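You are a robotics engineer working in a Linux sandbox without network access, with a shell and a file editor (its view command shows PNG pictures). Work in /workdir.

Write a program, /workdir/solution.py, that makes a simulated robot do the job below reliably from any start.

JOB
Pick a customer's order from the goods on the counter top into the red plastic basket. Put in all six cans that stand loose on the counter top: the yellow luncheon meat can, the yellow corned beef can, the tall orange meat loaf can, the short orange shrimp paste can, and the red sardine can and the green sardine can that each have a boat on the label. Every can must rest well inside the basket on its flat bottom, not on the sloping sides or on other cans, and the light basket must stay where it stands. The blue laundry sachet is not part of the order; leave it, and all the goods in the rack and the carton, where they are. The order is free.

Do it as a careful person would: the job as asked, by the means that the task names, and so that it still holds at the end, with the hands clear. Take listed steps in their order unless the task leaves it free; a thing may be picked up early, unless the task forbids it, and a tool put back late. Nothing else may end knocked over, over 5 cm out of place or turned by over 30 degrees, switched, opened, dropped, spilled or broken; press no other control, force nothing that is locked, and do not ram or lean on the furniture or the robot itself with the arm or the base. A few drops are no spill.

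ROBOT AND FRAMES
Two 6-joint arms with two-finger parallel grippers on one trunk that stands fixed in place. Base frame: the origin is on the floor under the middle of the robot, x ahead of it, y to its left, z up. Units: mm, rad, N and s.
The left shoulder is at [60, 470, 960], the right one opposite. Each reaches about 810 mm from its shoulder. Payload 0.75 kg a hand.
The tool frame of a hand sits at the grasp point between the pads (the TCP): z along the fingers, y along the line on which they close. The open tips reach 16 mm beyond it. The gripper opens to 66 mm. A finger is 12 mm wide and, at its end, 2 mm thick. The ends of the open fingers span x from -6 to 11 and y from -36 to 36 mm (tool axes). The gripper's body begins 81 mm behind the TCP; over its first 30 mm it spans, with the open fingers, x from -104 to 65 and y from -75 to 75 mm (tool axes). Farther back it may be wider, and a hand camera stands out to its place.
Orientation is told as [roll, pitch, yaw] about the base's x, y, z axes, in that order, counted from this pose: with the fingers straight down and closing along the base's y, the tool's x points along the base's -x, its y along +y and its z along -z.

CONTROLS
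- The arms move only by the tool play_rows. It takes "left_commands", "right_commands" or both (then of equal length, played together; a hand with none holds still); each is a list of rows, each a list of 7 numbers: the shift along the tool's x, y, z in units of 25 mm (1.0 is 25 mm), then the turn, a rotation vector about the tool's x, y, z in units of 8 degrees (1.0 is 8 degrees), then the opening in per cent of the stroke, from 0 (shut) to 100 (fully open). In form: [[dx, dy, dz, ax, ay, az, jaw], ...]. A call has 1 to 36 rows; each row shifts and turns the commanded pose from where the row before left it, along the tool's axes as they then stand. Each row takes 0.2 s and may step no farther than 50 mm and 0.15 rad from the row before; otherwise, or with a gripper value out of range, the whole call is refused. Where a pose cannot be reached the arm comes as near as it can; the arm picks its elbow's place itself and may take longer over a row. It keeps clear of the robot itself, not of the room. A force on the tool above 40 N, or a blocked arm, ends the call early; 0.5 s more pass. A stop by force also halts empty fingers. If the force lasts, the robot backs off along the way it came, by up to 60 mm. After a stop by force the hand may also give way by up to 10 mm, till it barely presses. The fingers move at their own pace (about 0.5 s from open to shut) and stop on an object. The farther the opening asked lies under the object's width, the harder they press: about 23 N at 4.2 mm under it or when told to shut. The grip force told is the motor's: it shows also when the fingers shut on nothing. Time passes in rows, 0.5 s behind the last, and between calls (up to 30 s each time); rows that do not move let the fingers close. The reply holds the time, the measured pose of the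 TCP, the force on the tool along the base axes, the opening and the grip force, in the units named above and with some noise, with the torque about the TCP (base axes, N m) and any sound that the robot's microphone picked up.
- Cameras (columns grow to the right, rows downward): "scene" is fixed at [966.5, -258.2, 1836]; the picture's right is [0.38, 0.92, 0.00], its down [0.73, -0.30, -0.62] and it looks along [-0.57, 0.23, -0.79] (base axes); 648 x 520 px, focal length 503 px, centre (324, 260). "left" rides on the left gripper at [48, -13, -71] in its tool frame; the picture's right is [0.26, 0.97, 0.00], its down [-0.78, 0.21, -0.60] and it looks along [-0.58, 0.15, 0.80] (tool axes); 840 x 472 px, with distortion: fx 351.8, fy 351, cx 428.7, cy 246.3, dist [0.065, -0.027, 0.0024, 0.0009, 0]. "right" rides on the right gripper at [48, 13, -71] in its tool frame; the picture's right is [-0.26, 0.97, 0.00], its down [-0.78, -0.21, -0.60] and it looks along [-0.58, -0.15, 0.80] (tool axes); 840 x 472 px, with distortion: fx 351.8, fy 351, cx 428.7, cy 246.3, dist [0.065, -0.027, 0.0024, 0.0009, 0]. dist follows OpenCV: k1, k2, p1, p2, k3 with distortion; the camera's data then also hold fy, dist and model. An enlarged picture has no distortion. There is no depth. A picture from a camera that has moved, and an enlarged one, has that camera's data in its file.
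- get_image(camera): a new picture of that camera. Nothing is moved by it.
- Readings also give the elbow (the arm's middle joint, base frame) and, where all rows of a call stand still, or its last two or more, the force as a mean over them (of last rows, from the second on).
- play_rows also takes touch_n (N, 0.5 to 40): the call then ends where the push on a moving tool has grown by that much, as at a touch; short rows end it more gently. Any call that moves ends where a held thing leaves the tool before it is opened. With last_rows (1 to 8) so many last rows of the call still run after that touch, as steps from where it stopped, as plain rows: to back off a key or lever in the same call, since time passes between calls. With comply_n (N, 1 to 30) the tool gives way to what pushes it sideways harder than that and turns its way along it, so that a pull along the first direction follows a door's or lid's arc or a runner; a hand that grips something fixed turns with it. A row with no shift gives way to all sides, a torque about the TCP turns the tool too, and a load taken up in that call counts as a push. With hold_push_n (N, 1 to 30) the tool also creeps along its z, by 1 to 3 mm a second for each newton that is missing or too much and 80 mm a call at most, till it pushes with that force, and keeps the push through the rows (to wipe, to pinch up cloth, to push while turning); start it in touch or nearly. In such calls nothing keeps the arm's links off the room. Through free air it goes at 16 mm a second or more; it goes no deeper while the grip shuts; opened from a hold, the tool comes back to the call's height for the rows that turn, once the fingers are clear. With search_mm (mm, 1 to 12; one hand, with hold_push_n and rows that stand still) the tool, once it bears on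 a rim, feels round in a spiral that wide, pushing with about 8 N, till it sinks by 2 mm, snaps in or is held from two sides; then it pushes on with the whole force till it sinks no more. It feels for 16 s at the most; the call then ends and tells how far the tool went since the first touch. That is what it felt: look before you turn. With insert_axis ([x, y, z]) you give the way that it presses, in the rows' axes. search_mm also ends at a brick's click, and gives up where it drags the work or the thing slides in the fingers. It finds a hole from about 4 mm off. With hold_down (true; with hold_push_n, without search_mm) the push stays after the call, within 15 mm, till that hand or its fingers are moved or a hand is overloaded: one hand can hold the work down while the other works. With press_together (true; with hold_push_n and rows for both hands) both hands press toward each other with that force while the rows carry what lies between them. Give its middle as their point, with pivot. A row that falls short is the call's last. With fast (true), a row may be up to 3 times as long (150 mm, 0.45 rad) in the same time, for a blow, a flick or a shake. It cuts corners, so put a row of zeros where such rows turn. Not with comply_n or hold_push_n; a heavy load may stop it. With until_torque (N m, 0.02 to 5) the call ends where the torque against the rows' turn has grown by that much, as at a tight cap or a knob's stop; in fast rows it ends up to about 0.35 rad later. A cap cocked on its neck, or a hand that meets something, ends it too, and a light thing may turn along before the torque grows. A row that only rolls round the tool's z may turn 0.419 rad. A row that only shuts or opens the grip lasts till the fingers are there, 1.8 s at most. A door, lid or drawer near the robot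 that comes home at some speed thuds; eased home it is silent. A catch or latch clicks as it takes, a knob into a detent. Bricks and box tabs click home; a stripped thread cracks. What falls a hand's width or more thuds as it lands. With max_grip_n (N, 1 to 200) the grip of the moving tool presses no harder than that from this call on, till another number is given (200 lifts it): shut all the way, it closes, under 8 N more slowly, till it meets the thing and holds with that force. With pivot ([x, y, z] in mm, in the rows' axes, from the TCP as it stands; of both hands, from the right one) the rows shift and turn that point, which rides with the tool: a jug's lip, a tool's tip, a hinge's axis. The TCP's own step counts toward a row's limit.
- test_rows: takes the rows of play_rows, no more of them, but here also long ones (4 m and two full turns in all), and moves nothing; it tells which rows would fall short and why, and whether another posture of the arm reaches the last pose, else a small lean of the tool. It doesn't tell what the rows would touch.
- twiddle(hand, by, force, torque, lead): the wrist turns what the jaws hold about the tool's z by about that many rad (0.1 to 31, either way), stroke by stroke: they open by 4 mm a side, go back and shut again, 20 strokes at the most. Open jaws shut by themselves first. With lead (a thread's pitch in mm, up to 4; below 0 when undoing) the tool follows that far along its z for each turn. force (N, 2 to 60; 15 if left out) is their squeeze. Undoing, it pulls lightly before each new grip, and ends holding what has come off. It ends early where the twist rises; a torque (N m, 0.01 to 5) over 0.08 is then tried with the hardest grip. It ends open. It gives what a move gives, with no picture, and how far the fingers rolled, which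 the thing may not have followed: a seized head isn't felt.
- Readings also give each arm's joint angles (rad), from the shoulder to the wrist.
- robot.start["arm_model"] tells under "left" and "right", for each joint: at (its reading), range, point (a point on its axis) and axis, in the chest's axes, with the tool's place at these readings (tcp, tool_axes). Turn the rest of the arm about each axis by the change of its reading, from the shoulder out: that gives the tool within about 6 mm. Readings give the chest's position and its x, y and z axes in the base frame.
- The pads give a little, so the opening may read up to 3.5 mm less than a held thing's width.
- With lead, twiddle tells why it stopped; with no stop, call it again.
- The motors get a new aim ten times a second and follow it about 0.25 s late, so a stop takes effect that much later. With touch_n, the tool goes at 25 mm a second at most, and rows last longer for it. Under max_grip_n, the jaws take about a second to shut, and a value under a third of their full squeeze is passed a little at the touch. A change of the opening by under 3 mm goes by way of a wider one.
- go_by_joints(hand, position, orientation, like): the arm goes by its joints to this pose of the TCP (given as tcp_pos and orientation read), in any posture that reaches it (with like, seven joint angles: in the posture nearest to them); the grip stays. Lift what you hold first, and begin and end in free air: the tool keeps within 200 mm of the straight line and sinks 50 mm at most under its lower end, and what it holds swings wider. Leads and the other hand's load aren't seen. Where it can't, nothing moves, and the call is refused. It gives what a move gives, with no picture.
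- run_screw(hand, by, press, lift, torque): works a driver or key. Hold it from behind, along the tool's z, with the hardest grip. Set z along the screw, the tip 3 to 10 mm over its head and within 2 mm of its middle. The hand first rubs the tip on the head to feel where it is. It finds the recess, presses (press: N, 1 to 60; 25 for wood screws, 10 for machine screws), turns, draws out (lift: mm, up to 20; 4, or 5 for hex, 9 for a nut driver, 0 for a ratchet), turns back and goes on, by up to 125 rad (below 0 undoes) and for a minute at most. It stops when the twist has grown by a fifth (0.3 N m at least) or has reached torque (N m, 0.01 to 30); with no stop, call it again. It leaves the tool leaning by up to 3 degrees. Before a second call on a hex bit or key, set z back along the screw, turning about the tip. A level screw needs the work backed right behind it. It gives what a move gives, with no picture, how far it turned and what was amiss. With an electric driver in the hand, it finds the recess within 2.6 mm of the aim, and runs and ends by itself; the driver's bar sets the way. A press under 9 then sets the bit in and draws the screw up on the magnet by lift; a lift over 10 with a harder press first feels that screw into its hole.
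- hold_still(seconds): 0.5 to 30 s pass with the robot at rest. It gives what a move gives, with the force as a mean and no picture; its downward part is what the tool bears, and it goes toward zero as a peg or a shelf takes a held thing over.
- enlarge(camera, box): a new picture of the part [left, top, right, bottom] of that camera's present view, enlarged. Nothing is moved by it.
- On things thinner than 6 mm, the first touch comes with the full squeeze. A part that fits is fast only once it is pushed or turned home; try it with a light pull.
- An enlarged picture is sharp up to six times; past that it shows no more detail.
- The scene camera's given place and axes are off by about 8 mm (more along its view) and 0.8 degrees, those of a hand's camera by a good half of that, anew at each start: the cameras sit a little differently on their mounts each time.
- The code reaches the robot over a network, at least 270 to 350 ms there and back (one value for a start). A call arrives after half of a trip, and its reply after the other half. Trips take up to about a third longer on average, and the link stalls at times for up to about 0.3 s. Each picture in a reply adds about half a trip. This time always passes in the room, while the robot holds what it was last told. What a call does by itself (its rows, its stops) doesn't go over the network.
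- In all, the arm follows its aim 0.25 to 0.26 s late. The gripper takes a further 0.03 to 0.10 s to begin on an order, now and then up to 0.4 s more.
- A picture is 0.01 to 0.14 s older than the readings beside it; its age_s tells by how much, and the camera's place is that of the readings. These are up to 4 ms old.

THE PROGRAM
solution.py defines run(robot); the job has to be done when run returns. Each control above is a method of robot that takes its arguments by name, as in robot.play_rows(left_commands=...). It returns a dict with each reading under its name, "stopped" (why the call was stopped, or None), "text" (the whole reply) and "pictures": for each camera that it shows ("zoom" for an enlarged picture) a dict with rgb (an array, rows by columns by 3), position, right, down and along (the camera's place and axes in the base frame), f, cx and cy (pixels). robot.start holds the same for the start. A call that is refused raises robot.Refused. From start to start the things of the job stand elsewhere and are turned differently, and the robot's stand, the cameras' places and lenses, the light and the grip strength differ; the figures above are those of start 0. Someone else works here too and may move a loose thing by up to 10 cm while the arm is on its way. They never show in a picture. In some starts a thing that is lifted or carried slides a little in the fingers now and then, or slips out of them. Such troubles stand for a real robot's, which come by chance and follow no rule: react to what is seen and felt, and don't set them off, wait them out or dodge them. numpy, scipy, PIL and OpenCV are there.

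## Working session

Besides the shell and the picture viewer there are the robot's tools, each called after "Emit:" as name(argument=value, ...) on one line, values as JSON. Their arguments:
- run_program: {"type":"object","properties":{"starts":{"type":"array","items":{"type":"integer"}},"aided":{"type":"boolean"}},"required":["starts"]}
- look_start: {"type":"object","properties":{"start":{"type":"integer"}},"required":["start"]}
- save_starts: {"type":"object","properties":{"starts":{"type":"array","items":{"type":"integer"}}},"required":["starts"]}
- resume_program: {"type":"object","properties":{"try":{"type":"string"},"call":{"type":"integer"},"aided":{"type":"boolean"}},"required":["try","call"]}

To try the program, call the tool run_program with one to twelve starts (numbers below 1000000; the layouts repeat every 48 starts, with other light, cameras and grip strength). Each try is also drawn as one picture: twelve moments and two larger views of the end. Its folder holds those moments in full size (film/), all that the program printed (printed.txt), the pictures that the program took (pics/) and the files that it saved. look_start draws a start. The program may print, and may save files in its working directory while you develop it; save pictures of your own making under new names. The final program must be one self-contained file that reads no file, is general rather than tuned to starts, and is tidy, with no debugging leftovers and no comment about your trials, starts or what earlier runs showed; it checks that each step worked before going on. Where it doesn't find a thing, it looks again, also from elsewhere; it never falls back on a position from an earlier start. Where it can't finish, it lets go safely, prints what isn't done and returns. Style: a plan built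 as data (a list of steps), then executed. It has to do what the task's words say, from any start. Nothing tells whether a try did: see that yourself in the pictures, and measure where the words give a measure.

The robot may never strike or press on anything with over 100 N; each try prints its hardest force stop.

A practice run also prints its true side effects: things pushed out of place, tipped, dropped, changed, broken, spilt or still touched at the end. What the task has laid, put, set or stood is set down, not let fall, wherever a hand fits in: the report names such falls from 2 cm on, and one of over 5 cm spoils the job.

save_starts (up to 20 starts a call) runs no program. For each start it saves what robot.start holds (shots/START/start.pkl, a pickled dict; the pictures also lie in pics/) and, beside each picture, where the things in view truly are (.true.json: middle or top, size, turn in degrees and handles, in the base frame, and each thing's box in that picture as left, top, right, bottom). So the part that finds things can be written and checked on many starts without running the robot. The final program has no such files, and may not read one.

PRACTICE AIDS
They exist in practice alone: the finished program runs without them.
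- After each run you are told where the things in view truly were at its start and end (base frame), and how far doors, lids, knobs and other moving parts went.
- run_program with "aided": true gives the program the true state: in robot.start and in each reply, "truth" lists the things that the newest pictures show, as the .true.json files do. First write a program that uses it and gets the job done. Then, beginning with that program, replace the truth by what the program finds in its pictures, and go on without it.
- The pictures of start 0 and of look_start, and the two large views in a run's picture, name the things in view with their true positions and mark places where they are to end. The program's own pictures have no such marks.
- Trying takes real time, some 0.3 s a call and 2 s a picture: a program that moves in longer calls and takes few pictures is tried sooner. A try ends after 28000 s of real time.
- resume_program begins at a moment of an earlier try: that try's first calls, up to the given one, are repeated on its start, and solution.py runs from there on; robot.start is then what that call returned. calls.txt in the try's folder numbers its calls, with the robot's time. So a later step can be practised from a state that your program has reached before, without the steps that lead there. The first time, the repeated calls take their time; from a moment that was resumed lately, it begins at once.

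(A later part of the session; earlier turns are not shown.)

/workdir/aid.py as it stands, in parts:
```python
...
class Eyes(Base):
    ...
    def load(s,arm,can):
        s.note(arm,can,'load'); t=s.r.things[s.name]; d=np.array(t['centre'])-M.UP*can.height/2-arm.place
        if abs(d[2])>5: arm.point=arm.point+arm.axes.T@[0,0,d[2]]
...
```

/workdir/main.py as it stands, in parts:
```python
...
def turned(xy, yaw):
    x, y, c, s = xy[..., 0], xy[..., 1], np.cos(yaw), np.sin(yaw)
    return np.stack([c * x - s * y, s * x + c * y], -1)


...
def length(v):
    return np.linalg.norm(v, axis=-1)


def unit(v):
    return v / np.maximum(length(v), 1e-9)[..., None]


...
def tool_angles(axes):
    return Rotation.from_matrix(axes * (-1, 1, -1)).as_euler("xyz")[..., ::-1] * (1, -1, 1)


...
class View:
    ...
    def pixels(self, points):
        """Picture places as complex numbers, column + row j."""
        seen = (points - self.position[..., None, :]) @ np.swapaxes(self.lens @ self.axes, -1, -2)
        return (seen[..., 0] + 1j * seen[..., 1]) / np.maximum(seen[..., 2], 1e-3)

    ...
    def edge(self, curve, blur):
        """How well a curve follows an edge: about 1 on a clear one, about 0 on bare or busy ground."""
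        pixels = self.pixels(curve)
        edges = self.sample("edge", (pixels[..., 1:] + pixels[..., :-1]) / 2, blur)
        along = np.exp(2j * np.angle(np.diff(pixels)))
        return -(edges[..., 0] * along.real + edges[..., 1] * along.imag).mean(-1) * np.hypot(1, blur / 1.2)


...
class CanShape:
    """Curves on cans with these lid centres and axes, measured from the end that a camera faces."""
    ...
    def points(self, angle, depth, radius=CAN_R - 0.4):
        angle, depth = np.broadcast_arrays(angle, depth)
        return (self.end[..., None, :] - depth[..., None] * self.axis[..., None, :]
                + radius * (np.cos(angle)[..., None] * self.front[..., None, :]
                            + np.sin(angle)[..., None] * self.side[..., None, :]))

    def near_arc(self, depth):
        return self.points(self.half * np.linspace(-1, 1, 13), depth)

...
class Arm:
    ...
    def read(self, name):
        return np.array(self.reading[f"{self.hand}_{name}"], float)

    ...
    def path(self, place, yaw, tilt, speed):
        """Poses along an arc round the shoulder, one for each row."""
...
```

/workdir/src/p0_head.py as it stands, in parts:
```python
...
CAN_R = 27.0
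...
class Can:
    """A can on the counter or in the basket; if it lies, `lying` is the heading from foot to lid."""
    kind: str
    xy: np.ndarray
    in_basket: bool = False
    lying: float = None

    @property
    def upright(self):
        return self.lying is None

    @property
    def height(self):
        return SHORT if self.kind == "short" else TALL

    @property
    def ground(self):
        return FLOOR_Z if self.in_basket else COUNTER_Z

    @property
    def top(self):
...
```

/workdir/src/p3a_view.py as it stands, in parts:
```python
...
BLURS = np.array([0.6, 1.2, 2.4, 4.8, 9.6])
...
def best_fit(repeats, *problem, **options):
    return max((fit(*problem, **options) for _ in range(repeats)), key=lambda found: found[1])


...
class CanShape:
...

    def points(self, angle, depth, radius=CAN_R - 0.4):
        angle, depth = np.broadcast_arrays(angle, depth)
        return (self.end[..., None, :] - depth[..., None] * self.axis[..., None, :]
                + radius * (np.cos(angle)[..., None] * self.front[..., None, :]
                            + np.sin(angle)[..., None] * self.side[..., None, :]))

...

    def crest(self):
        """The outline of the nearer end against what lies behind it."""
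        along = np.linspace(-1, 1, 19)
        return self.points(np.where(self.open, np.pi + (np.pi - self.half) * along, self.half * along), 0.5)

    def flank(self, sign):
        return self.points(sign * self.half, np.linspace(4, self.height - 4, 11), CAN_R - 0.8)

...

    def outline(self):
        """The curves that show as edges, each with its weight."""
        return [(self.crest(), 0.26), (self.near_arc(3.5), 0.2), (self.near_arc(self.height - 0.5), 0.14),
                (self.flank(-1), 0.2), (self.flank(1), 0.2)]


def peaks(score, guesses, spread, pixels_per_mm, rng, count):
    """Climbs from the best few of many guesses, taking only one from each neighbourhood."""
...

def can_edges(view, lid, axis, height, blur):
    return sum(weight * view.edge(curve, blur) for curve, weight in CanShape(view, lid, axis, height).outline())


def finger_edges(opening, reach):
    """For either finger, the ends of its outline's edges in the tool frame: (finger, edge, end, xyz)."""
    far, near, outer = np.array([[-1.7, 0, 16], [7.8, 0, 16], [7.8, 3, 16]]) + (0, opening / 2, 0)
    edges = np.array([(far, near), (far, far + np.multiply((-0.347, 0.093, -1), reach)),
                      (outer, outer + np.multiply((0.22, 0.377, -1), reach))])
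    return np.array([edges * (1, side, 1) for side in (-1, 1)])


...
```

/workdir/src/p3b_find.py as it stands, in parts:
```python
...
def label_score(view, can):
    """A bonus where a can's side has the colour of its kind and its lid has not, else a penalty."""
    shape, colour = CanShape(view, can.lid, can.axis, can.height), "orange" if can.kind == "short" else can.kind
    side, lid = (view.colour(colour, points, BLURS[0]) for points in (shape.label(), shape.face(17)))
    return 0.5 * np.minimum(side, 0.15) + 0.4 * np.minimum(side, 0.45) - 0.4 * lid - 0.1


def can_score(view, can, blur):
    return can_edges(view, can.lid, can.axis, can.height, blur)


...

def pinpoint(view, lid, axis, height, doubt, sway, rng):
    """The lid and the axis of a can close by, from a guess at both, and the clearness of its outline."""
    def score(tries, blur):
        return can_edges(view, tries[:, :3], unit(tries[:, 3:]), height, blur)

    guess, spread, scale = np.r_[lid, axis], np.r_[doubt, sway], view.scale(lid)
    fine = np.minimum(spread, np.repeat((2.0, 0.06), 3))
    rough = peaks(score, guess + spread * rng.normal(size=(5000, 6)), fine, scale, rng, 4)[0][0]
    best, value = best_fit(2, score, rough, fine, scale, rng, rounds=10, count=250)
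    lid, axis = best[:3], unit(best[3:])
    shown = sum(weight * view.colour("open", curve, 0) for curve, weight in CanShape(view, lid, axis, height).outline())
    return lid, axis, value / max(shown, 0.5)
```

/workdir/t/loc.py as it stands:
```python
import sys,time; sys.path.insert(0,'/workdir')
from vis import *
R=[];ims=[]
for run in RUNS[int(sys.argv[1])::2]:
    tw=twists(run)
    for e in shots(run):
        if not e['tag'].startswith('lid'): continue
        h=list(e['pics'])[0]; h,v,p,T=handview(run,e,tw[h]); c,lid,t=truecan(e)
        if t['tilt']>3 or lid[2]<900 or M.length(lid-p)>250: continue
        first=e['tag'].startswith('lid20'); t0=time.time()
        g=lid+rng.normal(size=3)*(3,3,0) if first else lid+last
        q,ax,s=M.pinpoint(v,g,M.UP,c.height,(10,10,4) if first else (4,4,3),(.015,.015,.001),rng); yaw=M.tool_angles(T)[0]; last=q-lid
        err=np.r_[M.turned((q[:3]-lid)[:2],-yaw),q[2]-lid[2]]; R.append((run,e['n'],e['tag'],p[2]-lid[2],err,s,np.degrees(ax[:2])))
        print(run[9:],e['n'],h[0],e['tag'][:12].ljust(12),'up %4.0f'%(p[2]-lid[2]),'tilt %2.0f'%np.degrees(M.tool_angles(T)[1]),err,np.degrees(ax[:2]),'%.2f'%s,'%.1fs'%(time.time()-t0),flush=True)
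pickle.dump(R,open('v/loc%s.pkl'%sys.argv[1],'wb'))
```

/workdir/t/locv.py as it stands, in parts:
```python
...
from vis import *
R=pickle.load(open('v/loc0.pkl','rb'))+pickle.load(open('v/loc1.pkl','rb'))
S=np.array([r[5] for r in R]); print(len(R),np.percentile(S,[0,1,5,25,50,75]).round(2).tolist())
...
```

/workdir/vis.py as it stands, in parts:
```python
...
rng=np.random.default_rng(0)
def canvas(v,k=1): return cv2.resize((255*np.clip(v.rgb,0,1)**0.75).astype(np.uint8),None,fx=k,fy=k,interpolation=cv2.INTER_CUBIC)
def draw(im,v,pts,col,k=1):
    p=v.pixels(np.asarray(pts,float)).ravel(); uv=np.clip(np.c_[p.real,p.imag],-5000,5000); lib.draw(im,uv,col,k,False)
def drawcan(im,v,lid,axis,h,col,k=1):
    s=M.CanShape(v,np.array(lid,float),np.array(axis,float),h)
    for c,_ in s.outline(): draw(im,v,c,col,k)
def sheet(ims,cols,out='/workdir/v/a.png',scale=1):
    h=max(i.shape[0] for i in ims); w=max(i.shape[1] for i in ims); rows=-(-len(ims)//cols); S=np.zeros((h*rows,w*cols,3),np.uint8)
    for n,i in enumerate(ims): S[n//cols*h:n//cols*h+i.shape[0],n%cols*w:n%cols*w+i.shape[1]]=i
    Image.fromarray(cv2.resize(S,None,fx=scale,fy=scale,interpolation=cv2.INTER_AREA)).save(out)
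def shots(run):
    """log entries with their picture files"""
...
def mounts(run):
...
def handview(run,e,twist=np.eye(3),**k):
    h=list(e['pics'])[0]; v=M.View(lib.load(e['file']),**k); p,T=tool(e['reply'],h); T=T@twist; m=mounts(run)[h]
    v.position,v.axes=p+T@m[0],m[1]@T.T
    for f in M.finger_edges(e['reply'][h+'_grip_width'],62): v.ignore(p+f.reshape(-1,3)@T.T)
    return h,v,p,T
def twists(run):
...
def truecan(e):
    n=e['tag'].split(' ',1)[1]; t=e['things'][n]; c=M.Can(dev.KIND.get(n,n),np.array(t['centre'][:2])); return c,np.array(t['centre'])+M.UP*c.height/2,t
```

View /workdir/v/a.png

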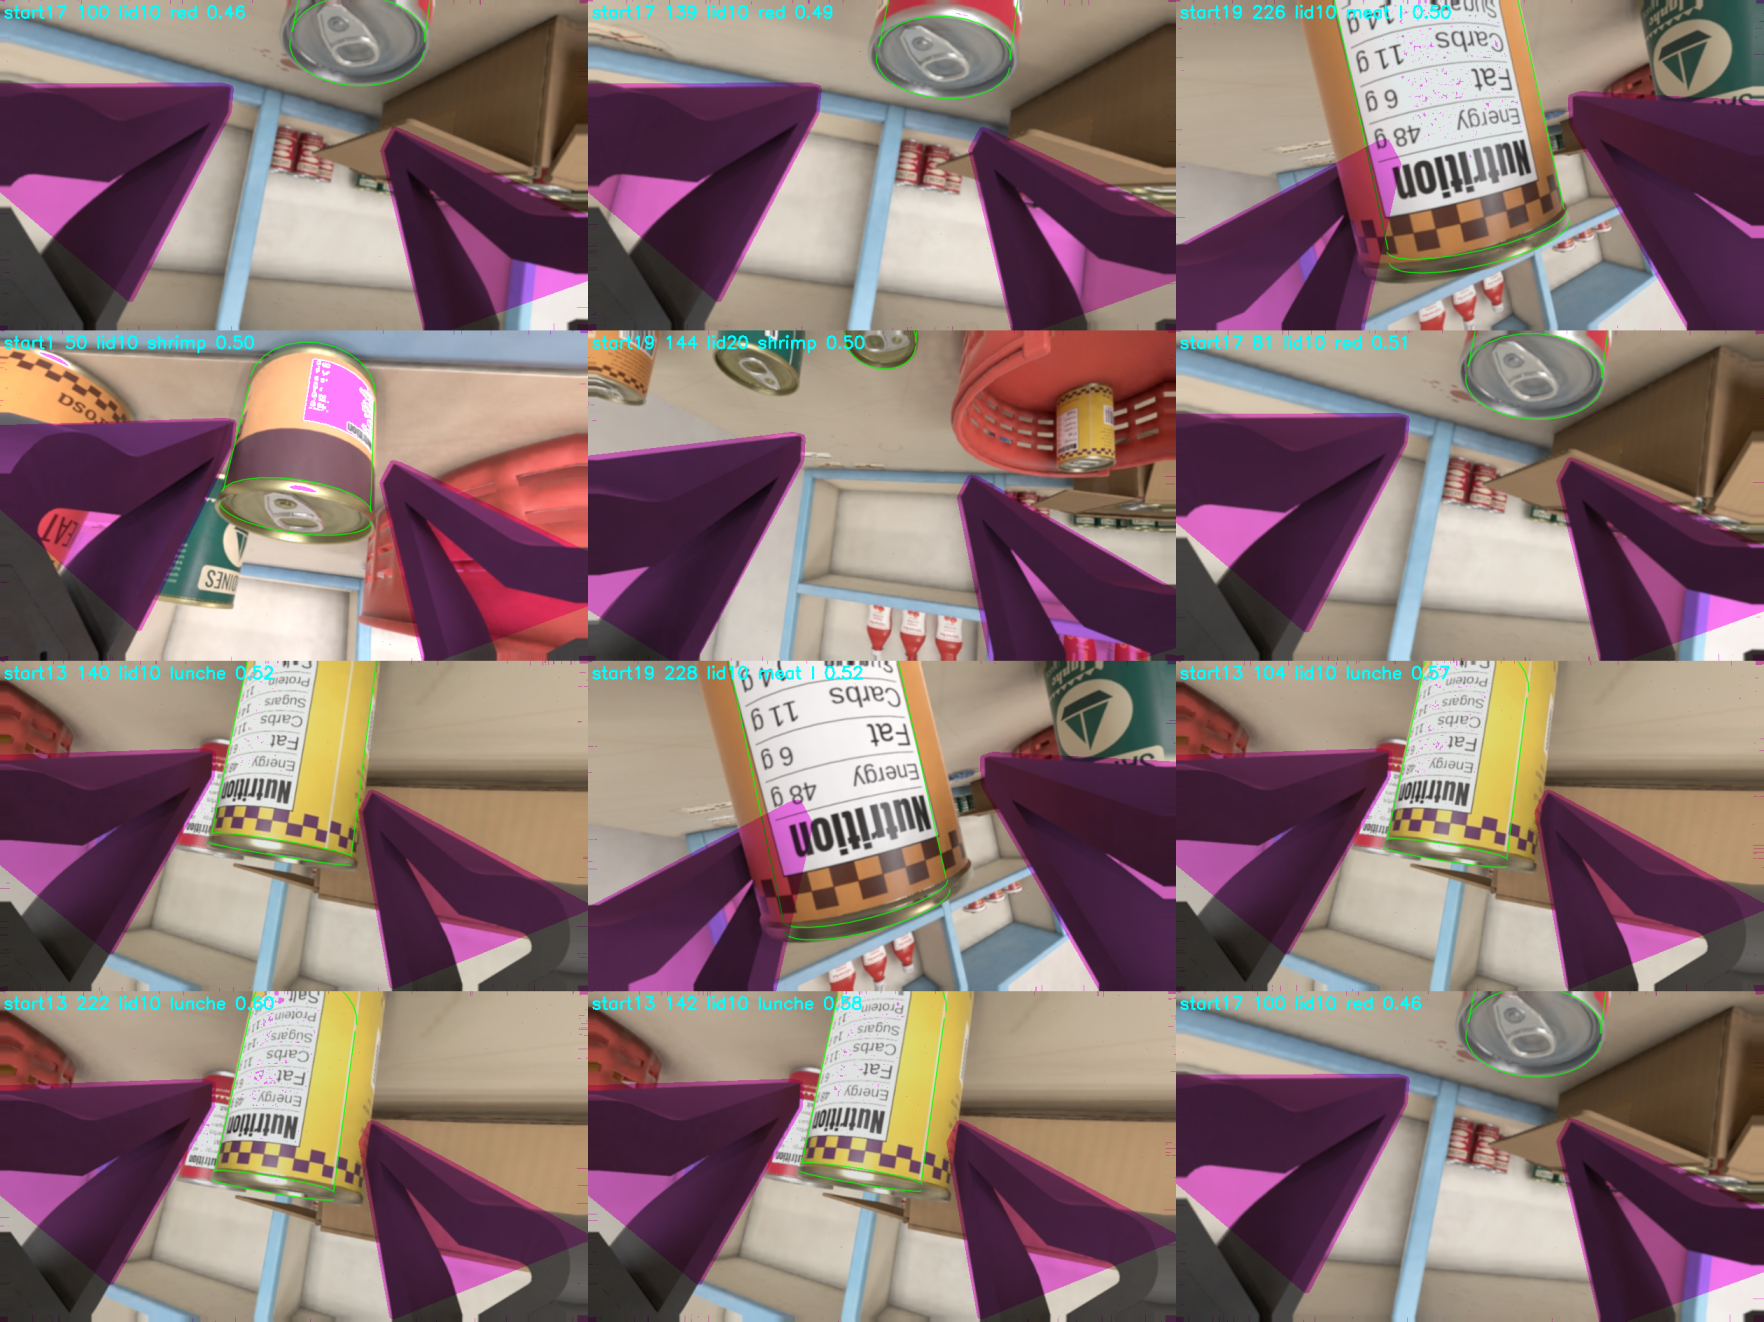

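```bash
cd /workdir && cat > t/prof.py <<'E'
import sys; sys.path.insert(0,'/workdir')
from vis import *
R=pickle.load(open('v/loc0.pkl','rb'))+pickle.load(open('v/loc1.pkl','rb'))
R=[r for r in R if r[2].startswith('lid10') and r[5]>0.72 and r[3]<0 and M.length(r[4]-next(q[4] for q in R if q[0]==r[0] and 0<=r[1]-q[1]<=6))<4]
print(len(R)); ims=[]; acc={}
for run,n,tag,up,err,s,lean in R[::2]:
    e=[e for e in shots(run) if e['n']==n][0]; h=list(e['pics'])[0]; h,v,p,T=handview(run,e,twists(run)[h]); c,lid,t=truecan(e); yaw,tilt,_=M.tool_angles(T)
    lid=lid+np.r_[M.turned(err[:2],yaw),err[2]]; ax=M.unit(np.r_[np.radians(lean),1]); S=M.CanShape(v,lid,ax,c.height)
    rs=np.arange(20,29,.3); ds=np.arange(-3,8,.4); al=np.linspace(-1,1,19)
    if tilt<0.55:
        acc.setdefault('far r',[]).append([v.edge(S.points(np.pi+(np.pi-S.half)*al,0.5,r),.6) for r in rs])
        acc.setdefault('near r',[]).append([v.edge(S.points(S.half*al,0.3,r),.6) for r in rs])
        if len(ims)<6:
            im=canvas(v,3); drawcan(im,v,lid,ax,c.height,(0,255,0),3); q=v.pixels(lid[None])[0]*3; ims.append(im[max(int(q.imag)-400,0):int(q.imag)+300,int(q.real)-500:int(q.real)+500])
    acc.setdefault('near d',[]).append([v.edge(S.near_arc(d),.6) for d in ds])
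    acc.setdefault('flank r',[]).append([v.edge(S.points(sg*S.half,np.linspace(4,45,11),r),.6) for sg in (1,) for r in rs])
for k,a in acc.items(): print(k,' '.join('%.1f:%.2f'%x for x in zip(ds if k.endswith('d') else rs,np.mean(a,0))))
sheet(ims,3,scale=.6)
E
python3 t/prof.py
```

```text
17
near d -3.0:0.18 -2.6:0.16 -2.2:0.17 -1.8:0.18 -1.4:0.17 -1.0:0.18 -0.6:0.21 -0.2:0.27 0.2:0.33 0.6:0.39 1.0:0.20 1.4:0.17 1.8:0.17 2.2:0.15 2.6:0.20 3.0:0.35 3.4:0.63 3.8:0.49 4.2:0.37 4.6:0.29 5.0:0.09 5.4:0.05 5.8:0.05 6.2:0.03 6.6:-0.01 7.0:-0.02 7.4:-0.01 7.8:0.02
flank r 20.0:0.06 20.3:0.08 20.6:0.09 20.9:0.07 21.2:0.07 21.5:0.08 21.8:0.05 22.1:0.05 22.4:0.09 22.7:0.10 23.0:0.10 23.3:0.13 23.6:0.15 23.9:0.16 24.2:0.17 24.5:0.20 24.8:0.21 25.1:0.23 25.4:0.27 25.7:0.40 26.0:0.62 26.3:0.64 26.6:0.35 26.9:0.10 27.2:-0.00 27.5:-0.03 27.8:-0.04 28.1:-0.03 28.4:-0.01 28.7:-0.01
far r 20.0:0.26 20.3:0.28 20.6:0.29 20.9:0.28 21.2:0.27 21.5:0.28 21.8:0.26 22.1:0.24 22.4:0.19 22.7:0.20 23.0:0.21 23.3:0.18 23.6:0.17 23.9:0.16 24.2:0.19 24.5:0.20 24.8:0.26 25.1:0.37 25.4:0.47 25.7:0.45 26.0:0.49 26.3:0.66 26.6:0.73 26.9:0.61 27.2:0.38 27.5:0.20 27.8:0.10 28.1:0.04 28.4:0.02 28.7:0.01
near r 20.0:0.07 20.3:0.07 20.6:0.08 20.9:0.08 21.2:0.09 21.5:0.14 21.8:0.20 22.1:0.20 22.4:0.23 22.7:0.27 23.0:0.26 23.3:0.26 23.6:0.31 23.9:0.36 24.2:0.40 24.5:0.36 24.8:0.29 25.1:0.29 25.4:0.40 25.7:0.47 26.0:0.55 26.3:0.37 26.6:0.12 26.9:0.19 27.2:0.25 27.5:0.25 27.8:0.24 28.1:0.31 28.4:0.37 28.7:0.35
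```

View /workdir/v/a.png

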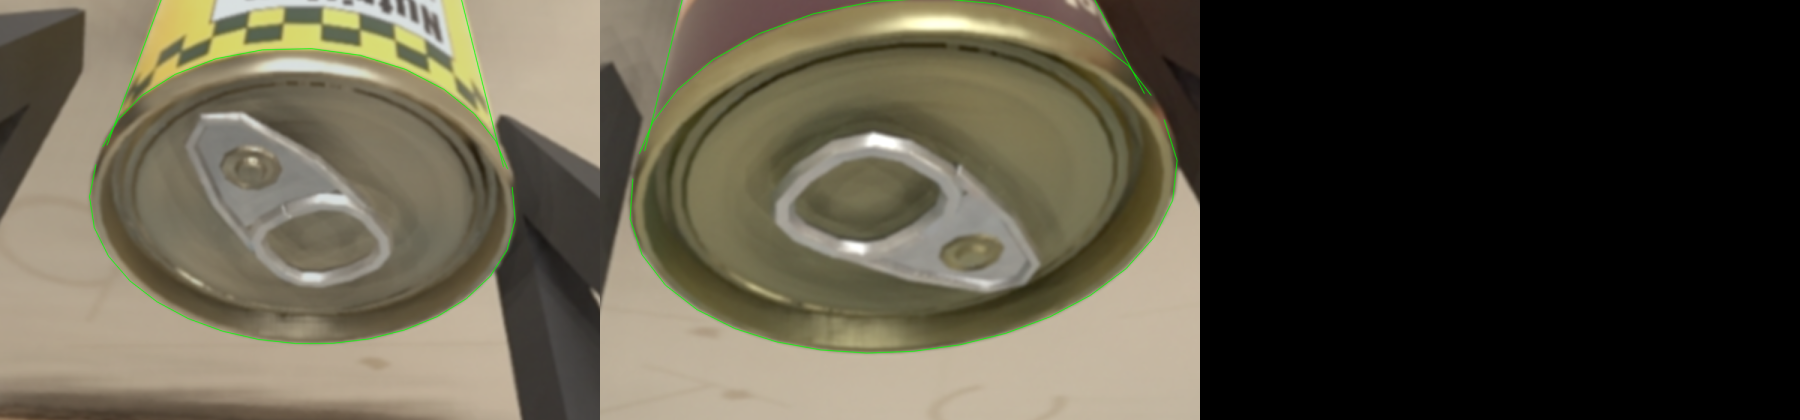

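```bash
cd /workdir && python3 - <<'E'
p='src/p3a_view.py'; s=open(p).read()
s=s.replace('''    def points(self, angle, depth, radius=CAN_R - 0.4):
        angle, depth = np.broadcast_arrays(angle, depth)''','''    def points(self, angle, depth, radius=CAN_R - 0.4):
        angle, depth = np.broadcast_arrays(angle, depth)''')
s=s.replace('''    def crest(self):''','''    def crest(self, beyond=0.0):''').replace('''        return self.points(np.where(self.open, np.pi + (np.pi - self.half) * along, self.half * along), 0.5)''','''        angle = np.where(self.open, np.pi + (np.pi - self.half) * along, self.half * along)
        return self.points(angle, 0.5 - 0.5 * beyond, CAN_R - 0.4 + beyond)''')
s=s.replace('''    def flank(self, sign):
        return self.points(sign * self.half, np.linspace(4, self.height - 4, 11), CAN_R - 0.8)''','''    def flank(self, sign, beyond=0.0):
        return self.points(sign * self.half, np.linspace(4, self.height - 4, 11), CAN_R - 0.8 + beyond)''')
s=s.replace('''    def outline(self):
        """The curves that show as edges, each with its weight."""
        return [(self.crest(), 0.26), (self.near_arc(3.5), 0.2), (self.near_arc(self.height - 0.5), 0.14),
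                (self.flank(-1), 0.2), (self.flank(1), 0.2)]
''','''    def along_outline(self, measure):
        """The weighted mean of some measure over the curves that show as edges."""
        return (0.26 * measure(self.crest()) + 0.2 * measure(self.near_arc(3.5))
                + 0.14 * measure(self.near_arc(self.height - 0.5))
                + 0.2 * measure(self.flank(-1)) + 0.2 * measure(self.flank(1)))
''')
a=s.index('def can_edges('); b=s.index('def finger_edges(')
s=s[:a]+s[b:]
open(p,'w').write(s)
p='src/p0_head.py'; s=open(p).read()
s=s.replace('''    @property
    def height(self):''','''    @property
    def colour(self):
        return "orange" if self.kind == "short" else self.kind

    @property
    def height(self):''')
open(p,'w').write(s)
p='src/p3b_find.py'; s=open(p).read()
s=s.replace('''    shape, colour = CanShape(view, can.lid, can.axis, can.height), "orange" if can.kind == "short" else can.kind
    side, lid = (view.colour(colour, points, BLURS[0])''','''    shape = CanShape(view, can.lid, can.axis, can.height)
    side, lid = (view.colour(can.colour, points, BLURS[0])''')
s=s.replace("can_edges(view, can.lid, can.axis, can.height, blur)","CanShape(view, can.lid, can.axis, can.height).along_outline(partial(view.edge, blur=blur))")
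s=s[:s.index('def pinpoint(')]+'''def pinpoint(view, can, lid, axis, doubt, sway, rng):
    """The lid and the axis of a can close by, from a guess at both, and the clearness of its outline.

    A seam or the rim's inner edge can pass for the outline, so what lies just beyond it counts too.
    """
    guess, spread, scale = np.r_[lid, axis], np.r_[doubt, sway], view.scale(lid)

    def score(tries, blur):
        shape = CanShape(view, tries[:, :3], unit(tries[:, 3:]), can.height)
        beyond = sum(view.colour(can.colour, shape.flank(sign, 1.5 + blur / scale), blur) for sign in (-1, 1))
        beyond += view.edge(shape.crest(1.2), BLURS[0]) * (blur < scale / 2)
        return (shape.along_outline(partial(view.edge, blur=blur)) - 0.1 * beyond
                - 0.012 * (((tries - guess) / spread) ** 2).sum(-1))

    fine = np.minimum(spread, np.repeat((2.0, 0.06), 3))
    rough = peaks(score, guess + spread * rng.normal(size=(5000, 6)), fine, scale, rng, 4)[0][0]
    best, _ = best_fit(3, score, rough, fine, scale, rng, rounds=10, count=250)
    shape = CanShape(view, best[:3], unit(best[3:]), can.height)
    edges, shown = (shape.along_outline(partial(measure, blur=BLURS[0]))
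                    for measure in (view.edge, partial(view.colour, "open")))
    return best[:3], unit(best[3:]), edges / max(shown, 0.5)


'''
open(p,'w').write(s)
p='vis.py'; s=open(p).read()
s=s.replace("for c,_ in s.outline(): draw(im,v,c,col,k)","s.along_outline(lambda c:draw(im,v,c,col,k) or 0)")
open(p,'w').write(s)
E
sh build.sh; sed -i 's/M.pinpoint(v,g,M.UP,c.height,/M.pinpoint(v,c,g,M.UP,/; s/else (4,4,3)/else (3,3,2.5)/' t/loc.py
export OMP_NUM_THREADS=1 OPENBLAS_NUM_THREADS=1; (python3 t/loc.py 0 > v/l0.txt 2>&1 & python3 t/loc.py 1 > v/l1.txt 2>&1; wait); tail -3 v/l1.txt; python3 t/locv.py
```

```text
start19 301 r lid20 green  up   90 tilt 28 [1.1 6.4 4.3] [0.3 0.3] 0.68 1.0s
start19 304 r lid10 green  up   31 tilt 28 [0.3 5.4 7. ] [-0.1  0.1] 0.65 1.0s
start19 306 r lid10 green  up  -14 tilt 28 [0.2 4.4 7. ] [-0.8 -0.6] 0.72 1.1s
424 [0.36, 0.46, 0.57, 0.62, 0.68, 0.73]
lid20 [-1.1  0.7  1.2] [2.7 1.8 1.5] [7.6 5.7 6.5]
lid10 [-0.4  0.1  0.2] [1.6 0.8 1. ] [7.5 3.1 5.6]
```

View /workdir/v/a.png

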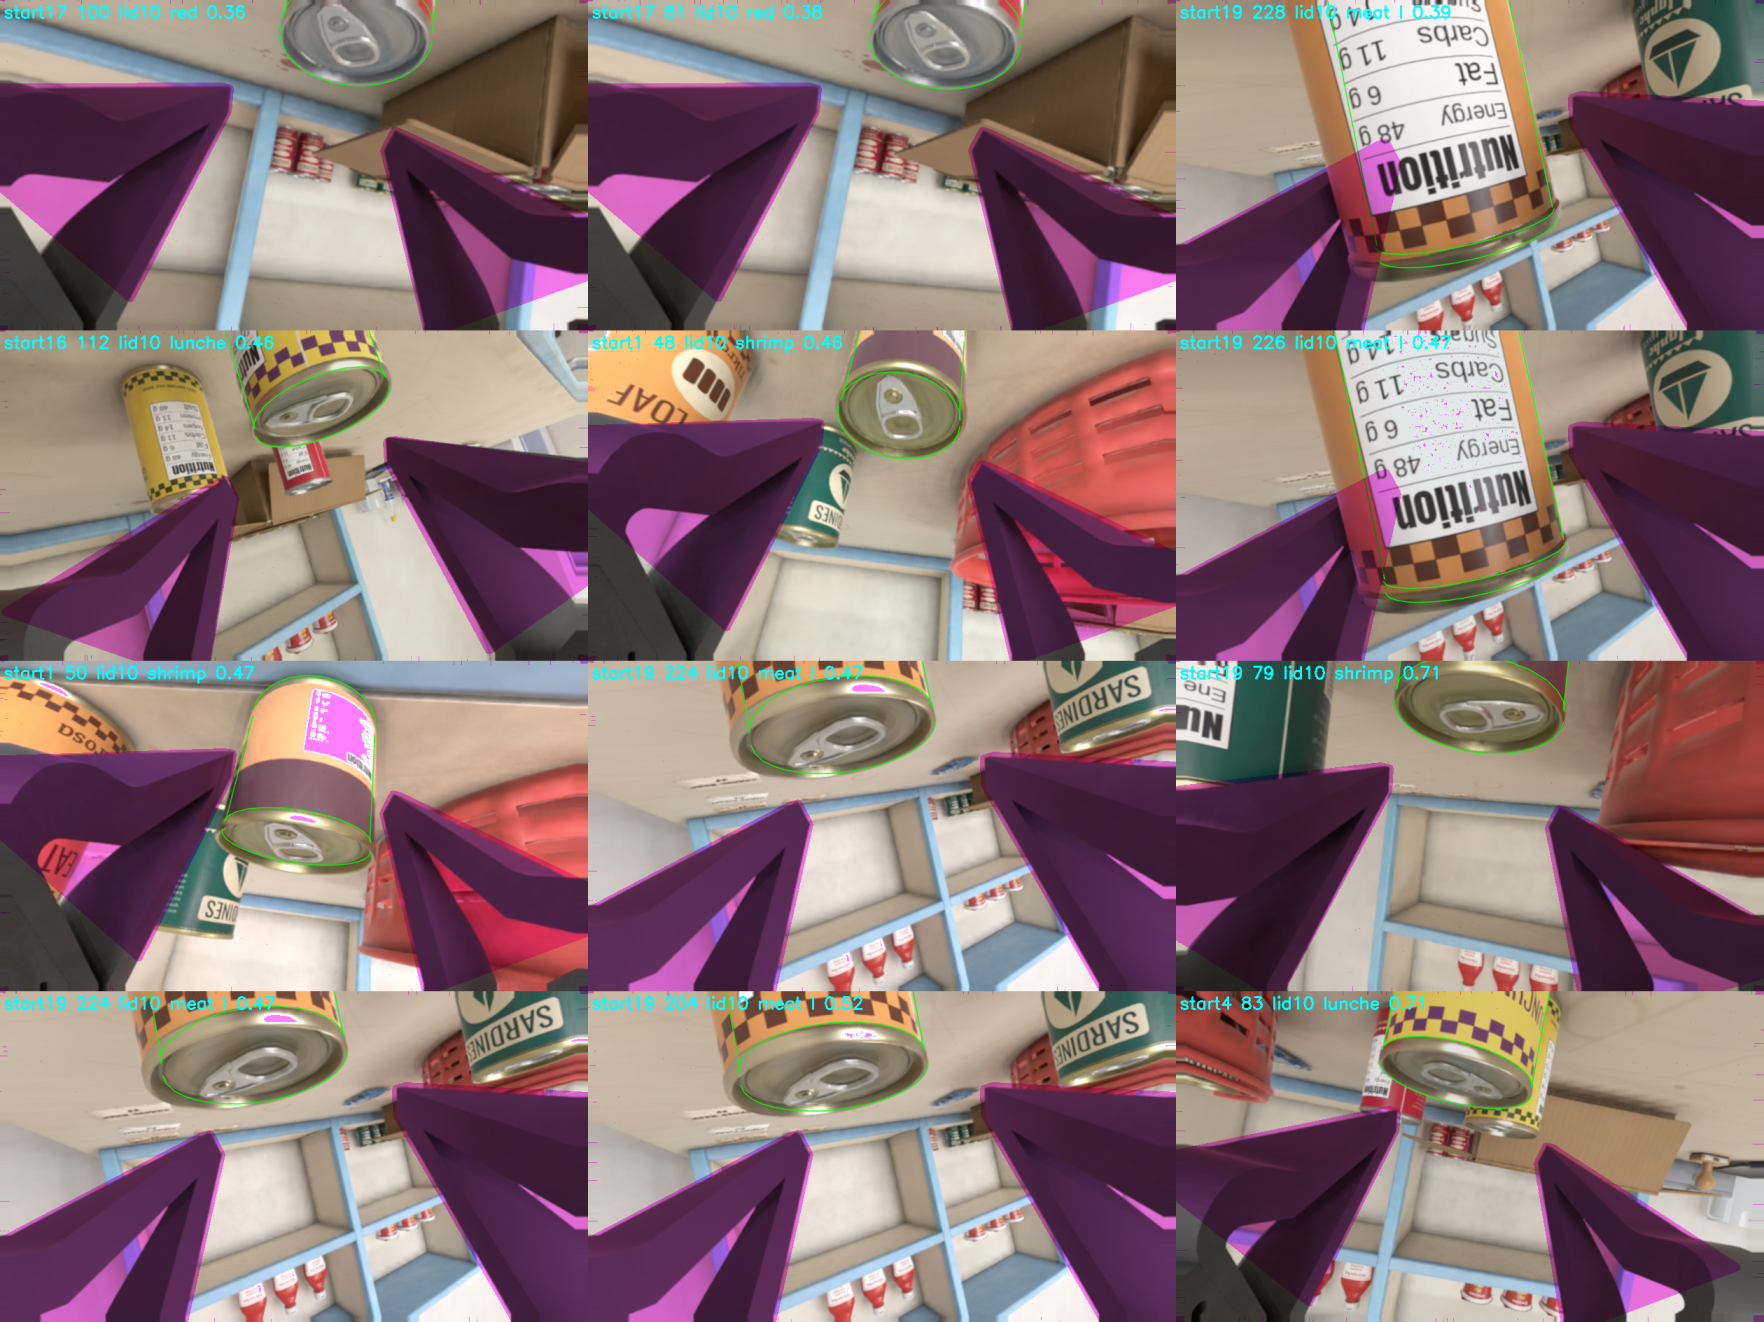

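```bash
cd /workdir && grep -E "start19 (20[0-9]|22[0-9]) |start1 (4[0-9]|50) |start4 (8[0-9]) |start17 (7[0-9]|8[0-9]|9[0-9]|100) |start16 (109|11[0-9]) " v/l?.txt; python3 - <<'E'
from vis import *
run='runs/015_start19'
for n in (221,224,226,228):
    e=[e for e in shots(run) if e['n']==n][0]; h=list(e['pics'])[0]; h,v,p,T=handview(run,e,twists(run)[h]); c,lid,t=truecan(e); yaw=M.tool_angles(T)[0]
    for k in range(2):
        q,ax,s=M.pinpoint(v,c,lid,M.UP,(14,14,8),(.05,.05,.001),rng); print(n,np.r_[M.turned((q[:3]-lid)[:2],-yaw),q[2]-lid[2]],np.degrees(ax[:2]),round(s,2))
print(mounts(run)[h][2:],np.degrees(Rot.from_matrix(twists(run)[h]).as_rotvec()))
E
```

```text
v/l0.txt:start4 80 l lid20 lunche up   93 tilt 34 [  1.  -11.    3.9] [0.1 0.6] 0.62 1.1s
v/l0.txt:start4 83 l lid10 lunche up   31 tilt 53 [ -6.6 -12.    3.6] [0.1 0.9] 0.71 1.2s
v/l0.txt:start4 85 l lid10 lunche up   11 tilt 56 [ -6.7 -13.1   1.7] [ 1.  -0.7] 0.58 1.0s
v/l0.txt:start4 87 l lid10 lunche up   11 tilt 57 [ -8.9 -12.2   0.9] [0.7 0.5] 0.59 1.0s
v/l0.txt:start4 89 l lid10 lunche up   11 tilt 57 [ -9.5 -12.1   0.9] [0.6 0.7] 0.61 1.2s
v/l0.txt:start17 78 l lid20 red    up   91 tilt 34 [-6.7  7.5 -7. ] [ 0.5 -0.3] 0.56 0.8s
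v/l0.txt:start17 81 l lid10 red    up   32 tilt 47 [-1.3  7.8 -6.5] [-0.1 -0.1] 0.38 0.7s
v/l0.txt:start17 83 l lid10 red    up    9 tilt 50 [ 1.9 10.6 -6.5] [1.5 0.8] 0.72 1.0s
v/l0.txt:start17 85 l lid10 red    up  -14 tilt 47 [ 2.7 11.5 -6.5] [1.3 0.2] 0.62 1.0s
v/l0.txt:start17 87 l lid10 red    up  -20 tilt 47 [ 2.1 11.8 -5.3] [1.  0.8] 0.67 1.0s
v/l0.txt:start17 97 l lid20 red    up   91 tilt 34 [-6.4  7.5 -7. ] [ 0.5 -0.5] 0.56 1.1s
v/l0.txt:start17 100 l lid10 red    up   32 tilt 47 [-0.8  7.7 -6.8] [ 0.  -0.1] 0.36 1.0s
v/l1.txt:start1 45 l lid20 shrimp up  125 tilt 34 [18.4 -4.6  2.6] [ 0.1 -0. ] 0.59 1.1s
v/l1.txt:start1 48 l lid10 shrimp up   30 tilt 35 [11.8 -2.8 -0.2] [-0.4 -0.5] 0.46 1.1s
v/l1.txt:start1 50 l lid10 shrimp up  -14 tilt 35 [ 7.8 -3.3 -2.1] [0.2 0.1] 0.47 1.1s
v/l1.txt:start16 109 r lid20 lunche up   87 tilt 34 [ 5.  12.1  2.6] [-0.5 -0.6] 0.63 1.1s
v/l1.txt:start16 112 r lid10 lunche up   34 tilt 51 [ 5.  13.8  4.3] [0.  0.8] 0.46 1.1s
v/l1.txt:start16 114 r lid10 lunche up   15 tilt 54 [-1.9 14.5  5. ] [-0.8 -0.1] 0.59 1.2s
v/l1.txt:start16 116 r lid10 lunche up   15 tilt 54 [-2.5 15.   5.1] [-0.7 -0.1] 0.59 1.0s
v/l1.txt:start16 118 r lid10 lunche up   15 tilt 54 [-2.9 14.7  5.2] [-0.7 -0.1] 0.59 0.9s
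v/l1.txt:start19 201 r lid20 meat l up   92 tilt 35 [ 1.  -3.9  7. ] [-0.3  0.6] 0.74 1.0s
v/l1.txt:start19 204 r lid10 meat l up   28 tilt 53 [-4.  -8.9  3.9] [-0.1 -0.7] 0.52 0.8s
v/l1.txt:start19 221 r lid20 meat l up   92 tilt 35 [-0.1 -2.9  7.9] [-0.4  0.7] 0.75 0.9s
v/l1.txt:start19 224 r lid10 meat l up   30 tilt 53 [-3.1 -8.6  3.6] [-0.6 -0.4] 0.47 0.9s
v/l1.txt:start19 226 r lid10 meat l up  -15 tilt 53 [-2.  -9.7  5.9] [-0.7  0.8] 0.47 1.2s
v/l1.txt:start19 228 r lid10 meat l up  -13 tilt 53 [-0.2 -9.9  6.5] [-0.3  0.8] 0.39 0.6s
221 [ 4.5 -3.6  6.3] [2.1 1.9] 0.72
221 [ 0.1 -2.9  7.8] [-0.5  0.8] 0.75
224 [-9.3 -9.2  7. ] [0.  1.8] 0.73
224 [-9.3 -9.2  7. ] [0.  1.8] 0.73
226 [ -8.9 -10.4   4.2] [0.2 2.3] 0.58
226 [12.  -7.6  9.1] [-0.8  1.1] 0.45
228 [16.1 -8.4  9.8] [0.2 0.9] 0.34
228 [-11.3 -10.1   4.5] [-1.1  1.7] 0.52
(array([-5.9, -2.2,  8.9]), 1.6769177361012382) [ 1.6  3.4 -1.2]
```

```bash
cd /workdir && python3 - <<'E'
from vis import *
ims=[]
for run,ns in (('runs/015_start1',(45,48,50)),('runs/015_start19',(224,226,228))):
  for n in ns:
    e=[e for e in shots(run) if e['n']==n][0]; h=list(e['pics'])[0]; h,v,p,T=handview(run,e,twists(run)[h]); c,lid,t=truecan(e); yaw=M.tool_angles(T)[0]
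    g=lid+(0 if n<100 else np.r_[M.turned(np.array([-8,-9.]),yaw),5])
    for k in range(3):
        q,ax,s=M.pinpoint(v,c,g,M.UP,(6,6,4),(.025,.025,.001),rng); print(n,np.r_[M.turned((q[:3]-lid)[:2],-yaw),q[2]-lid[2]],np.degrees(ax[:2]),round(s,2))
    im=canvas(v); drawcan(im,v,q,ax,c.height,(0,255,0)); ims.append(im)
  print(t,mounts(run)[h][2:],np.degrees(Rot.from_matrix(twists(run)[h]).as_rotvec()))
sheet(ims,3,scale=.7)
E
```

```text
45 [13.9 -5.2  4.8] [-1.9  0.3] 0.63
45 [14.3 -5.2  4.4] [-2.   0.4] 0.64
45 [12.8 -5.2  5.8] [-1.3  0.5] 0.62
48 [ 7.3 -2.9  2.3] [0.3 0.3] 0.59
48 [ 7.3 -2.9  2.3] [0.2 0.3] 0.58
48 [ 7.3 -2.9  2.3] [0.3 0.2] 0.59
50 [ 2.8 -4.1  1.9] [-3.   0.8] 0.68
50 [ 2.7 -4.   1.9] [-3.   0.8] 0.68
50 [ 2.7 -4.1  1.9] [-3.   0.8] 0.68
{'name': 'shrimp paste can', 'centre': [377.0, 57.0, 947.0], 'size': [54.0, 54.0, 54.0], 'yaw': 1.0, 'tilt': 0, 'foot_top_z': [920.0, 974.0]} (array([-4.1, -3.9, -4.9]), 1.5049996728540307) [ 3.6 -0.4 -0.6]
224 [-9.3 -9.2  7. ] [0.1 1.7] 0.73
224 [-9.3 -9.2  7. ] [0.1 1.7] 0.73
224 [-9.3 -9.2  7. ] [0.1 1.8] 0.73
226 [ -9.3 -10.4   4.2] [-0.2  1.9] 0.58
226 [ -9.2 -10.4   4.3] [-0.1  2. ] 0.58
226 [ -9.3 -10.4   4.3] [-0.2  1.9] 0.58
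228 [-11.2 -10.2   4.3] [-0.5  1.5] 0.5
228 [-11.1 -10.1   4.3] [-0.4  1.8] 0.52
228 [-11.2 -10.1   4.3] [-0.6  1.7] 0.52
{'name': 'meat loaf can', 'centre': [415.0, -343.0, 964.0], 'size': [54.0, 54.0, 88.0], 'yaw': 50.0, 'tilt': 1, 'foot_top_z': [920.0, 1009.0]} (array([-5.9, -2.2,  8.9]), 1.6769177361012382) [ 1.6  3.4 -1.2]
```

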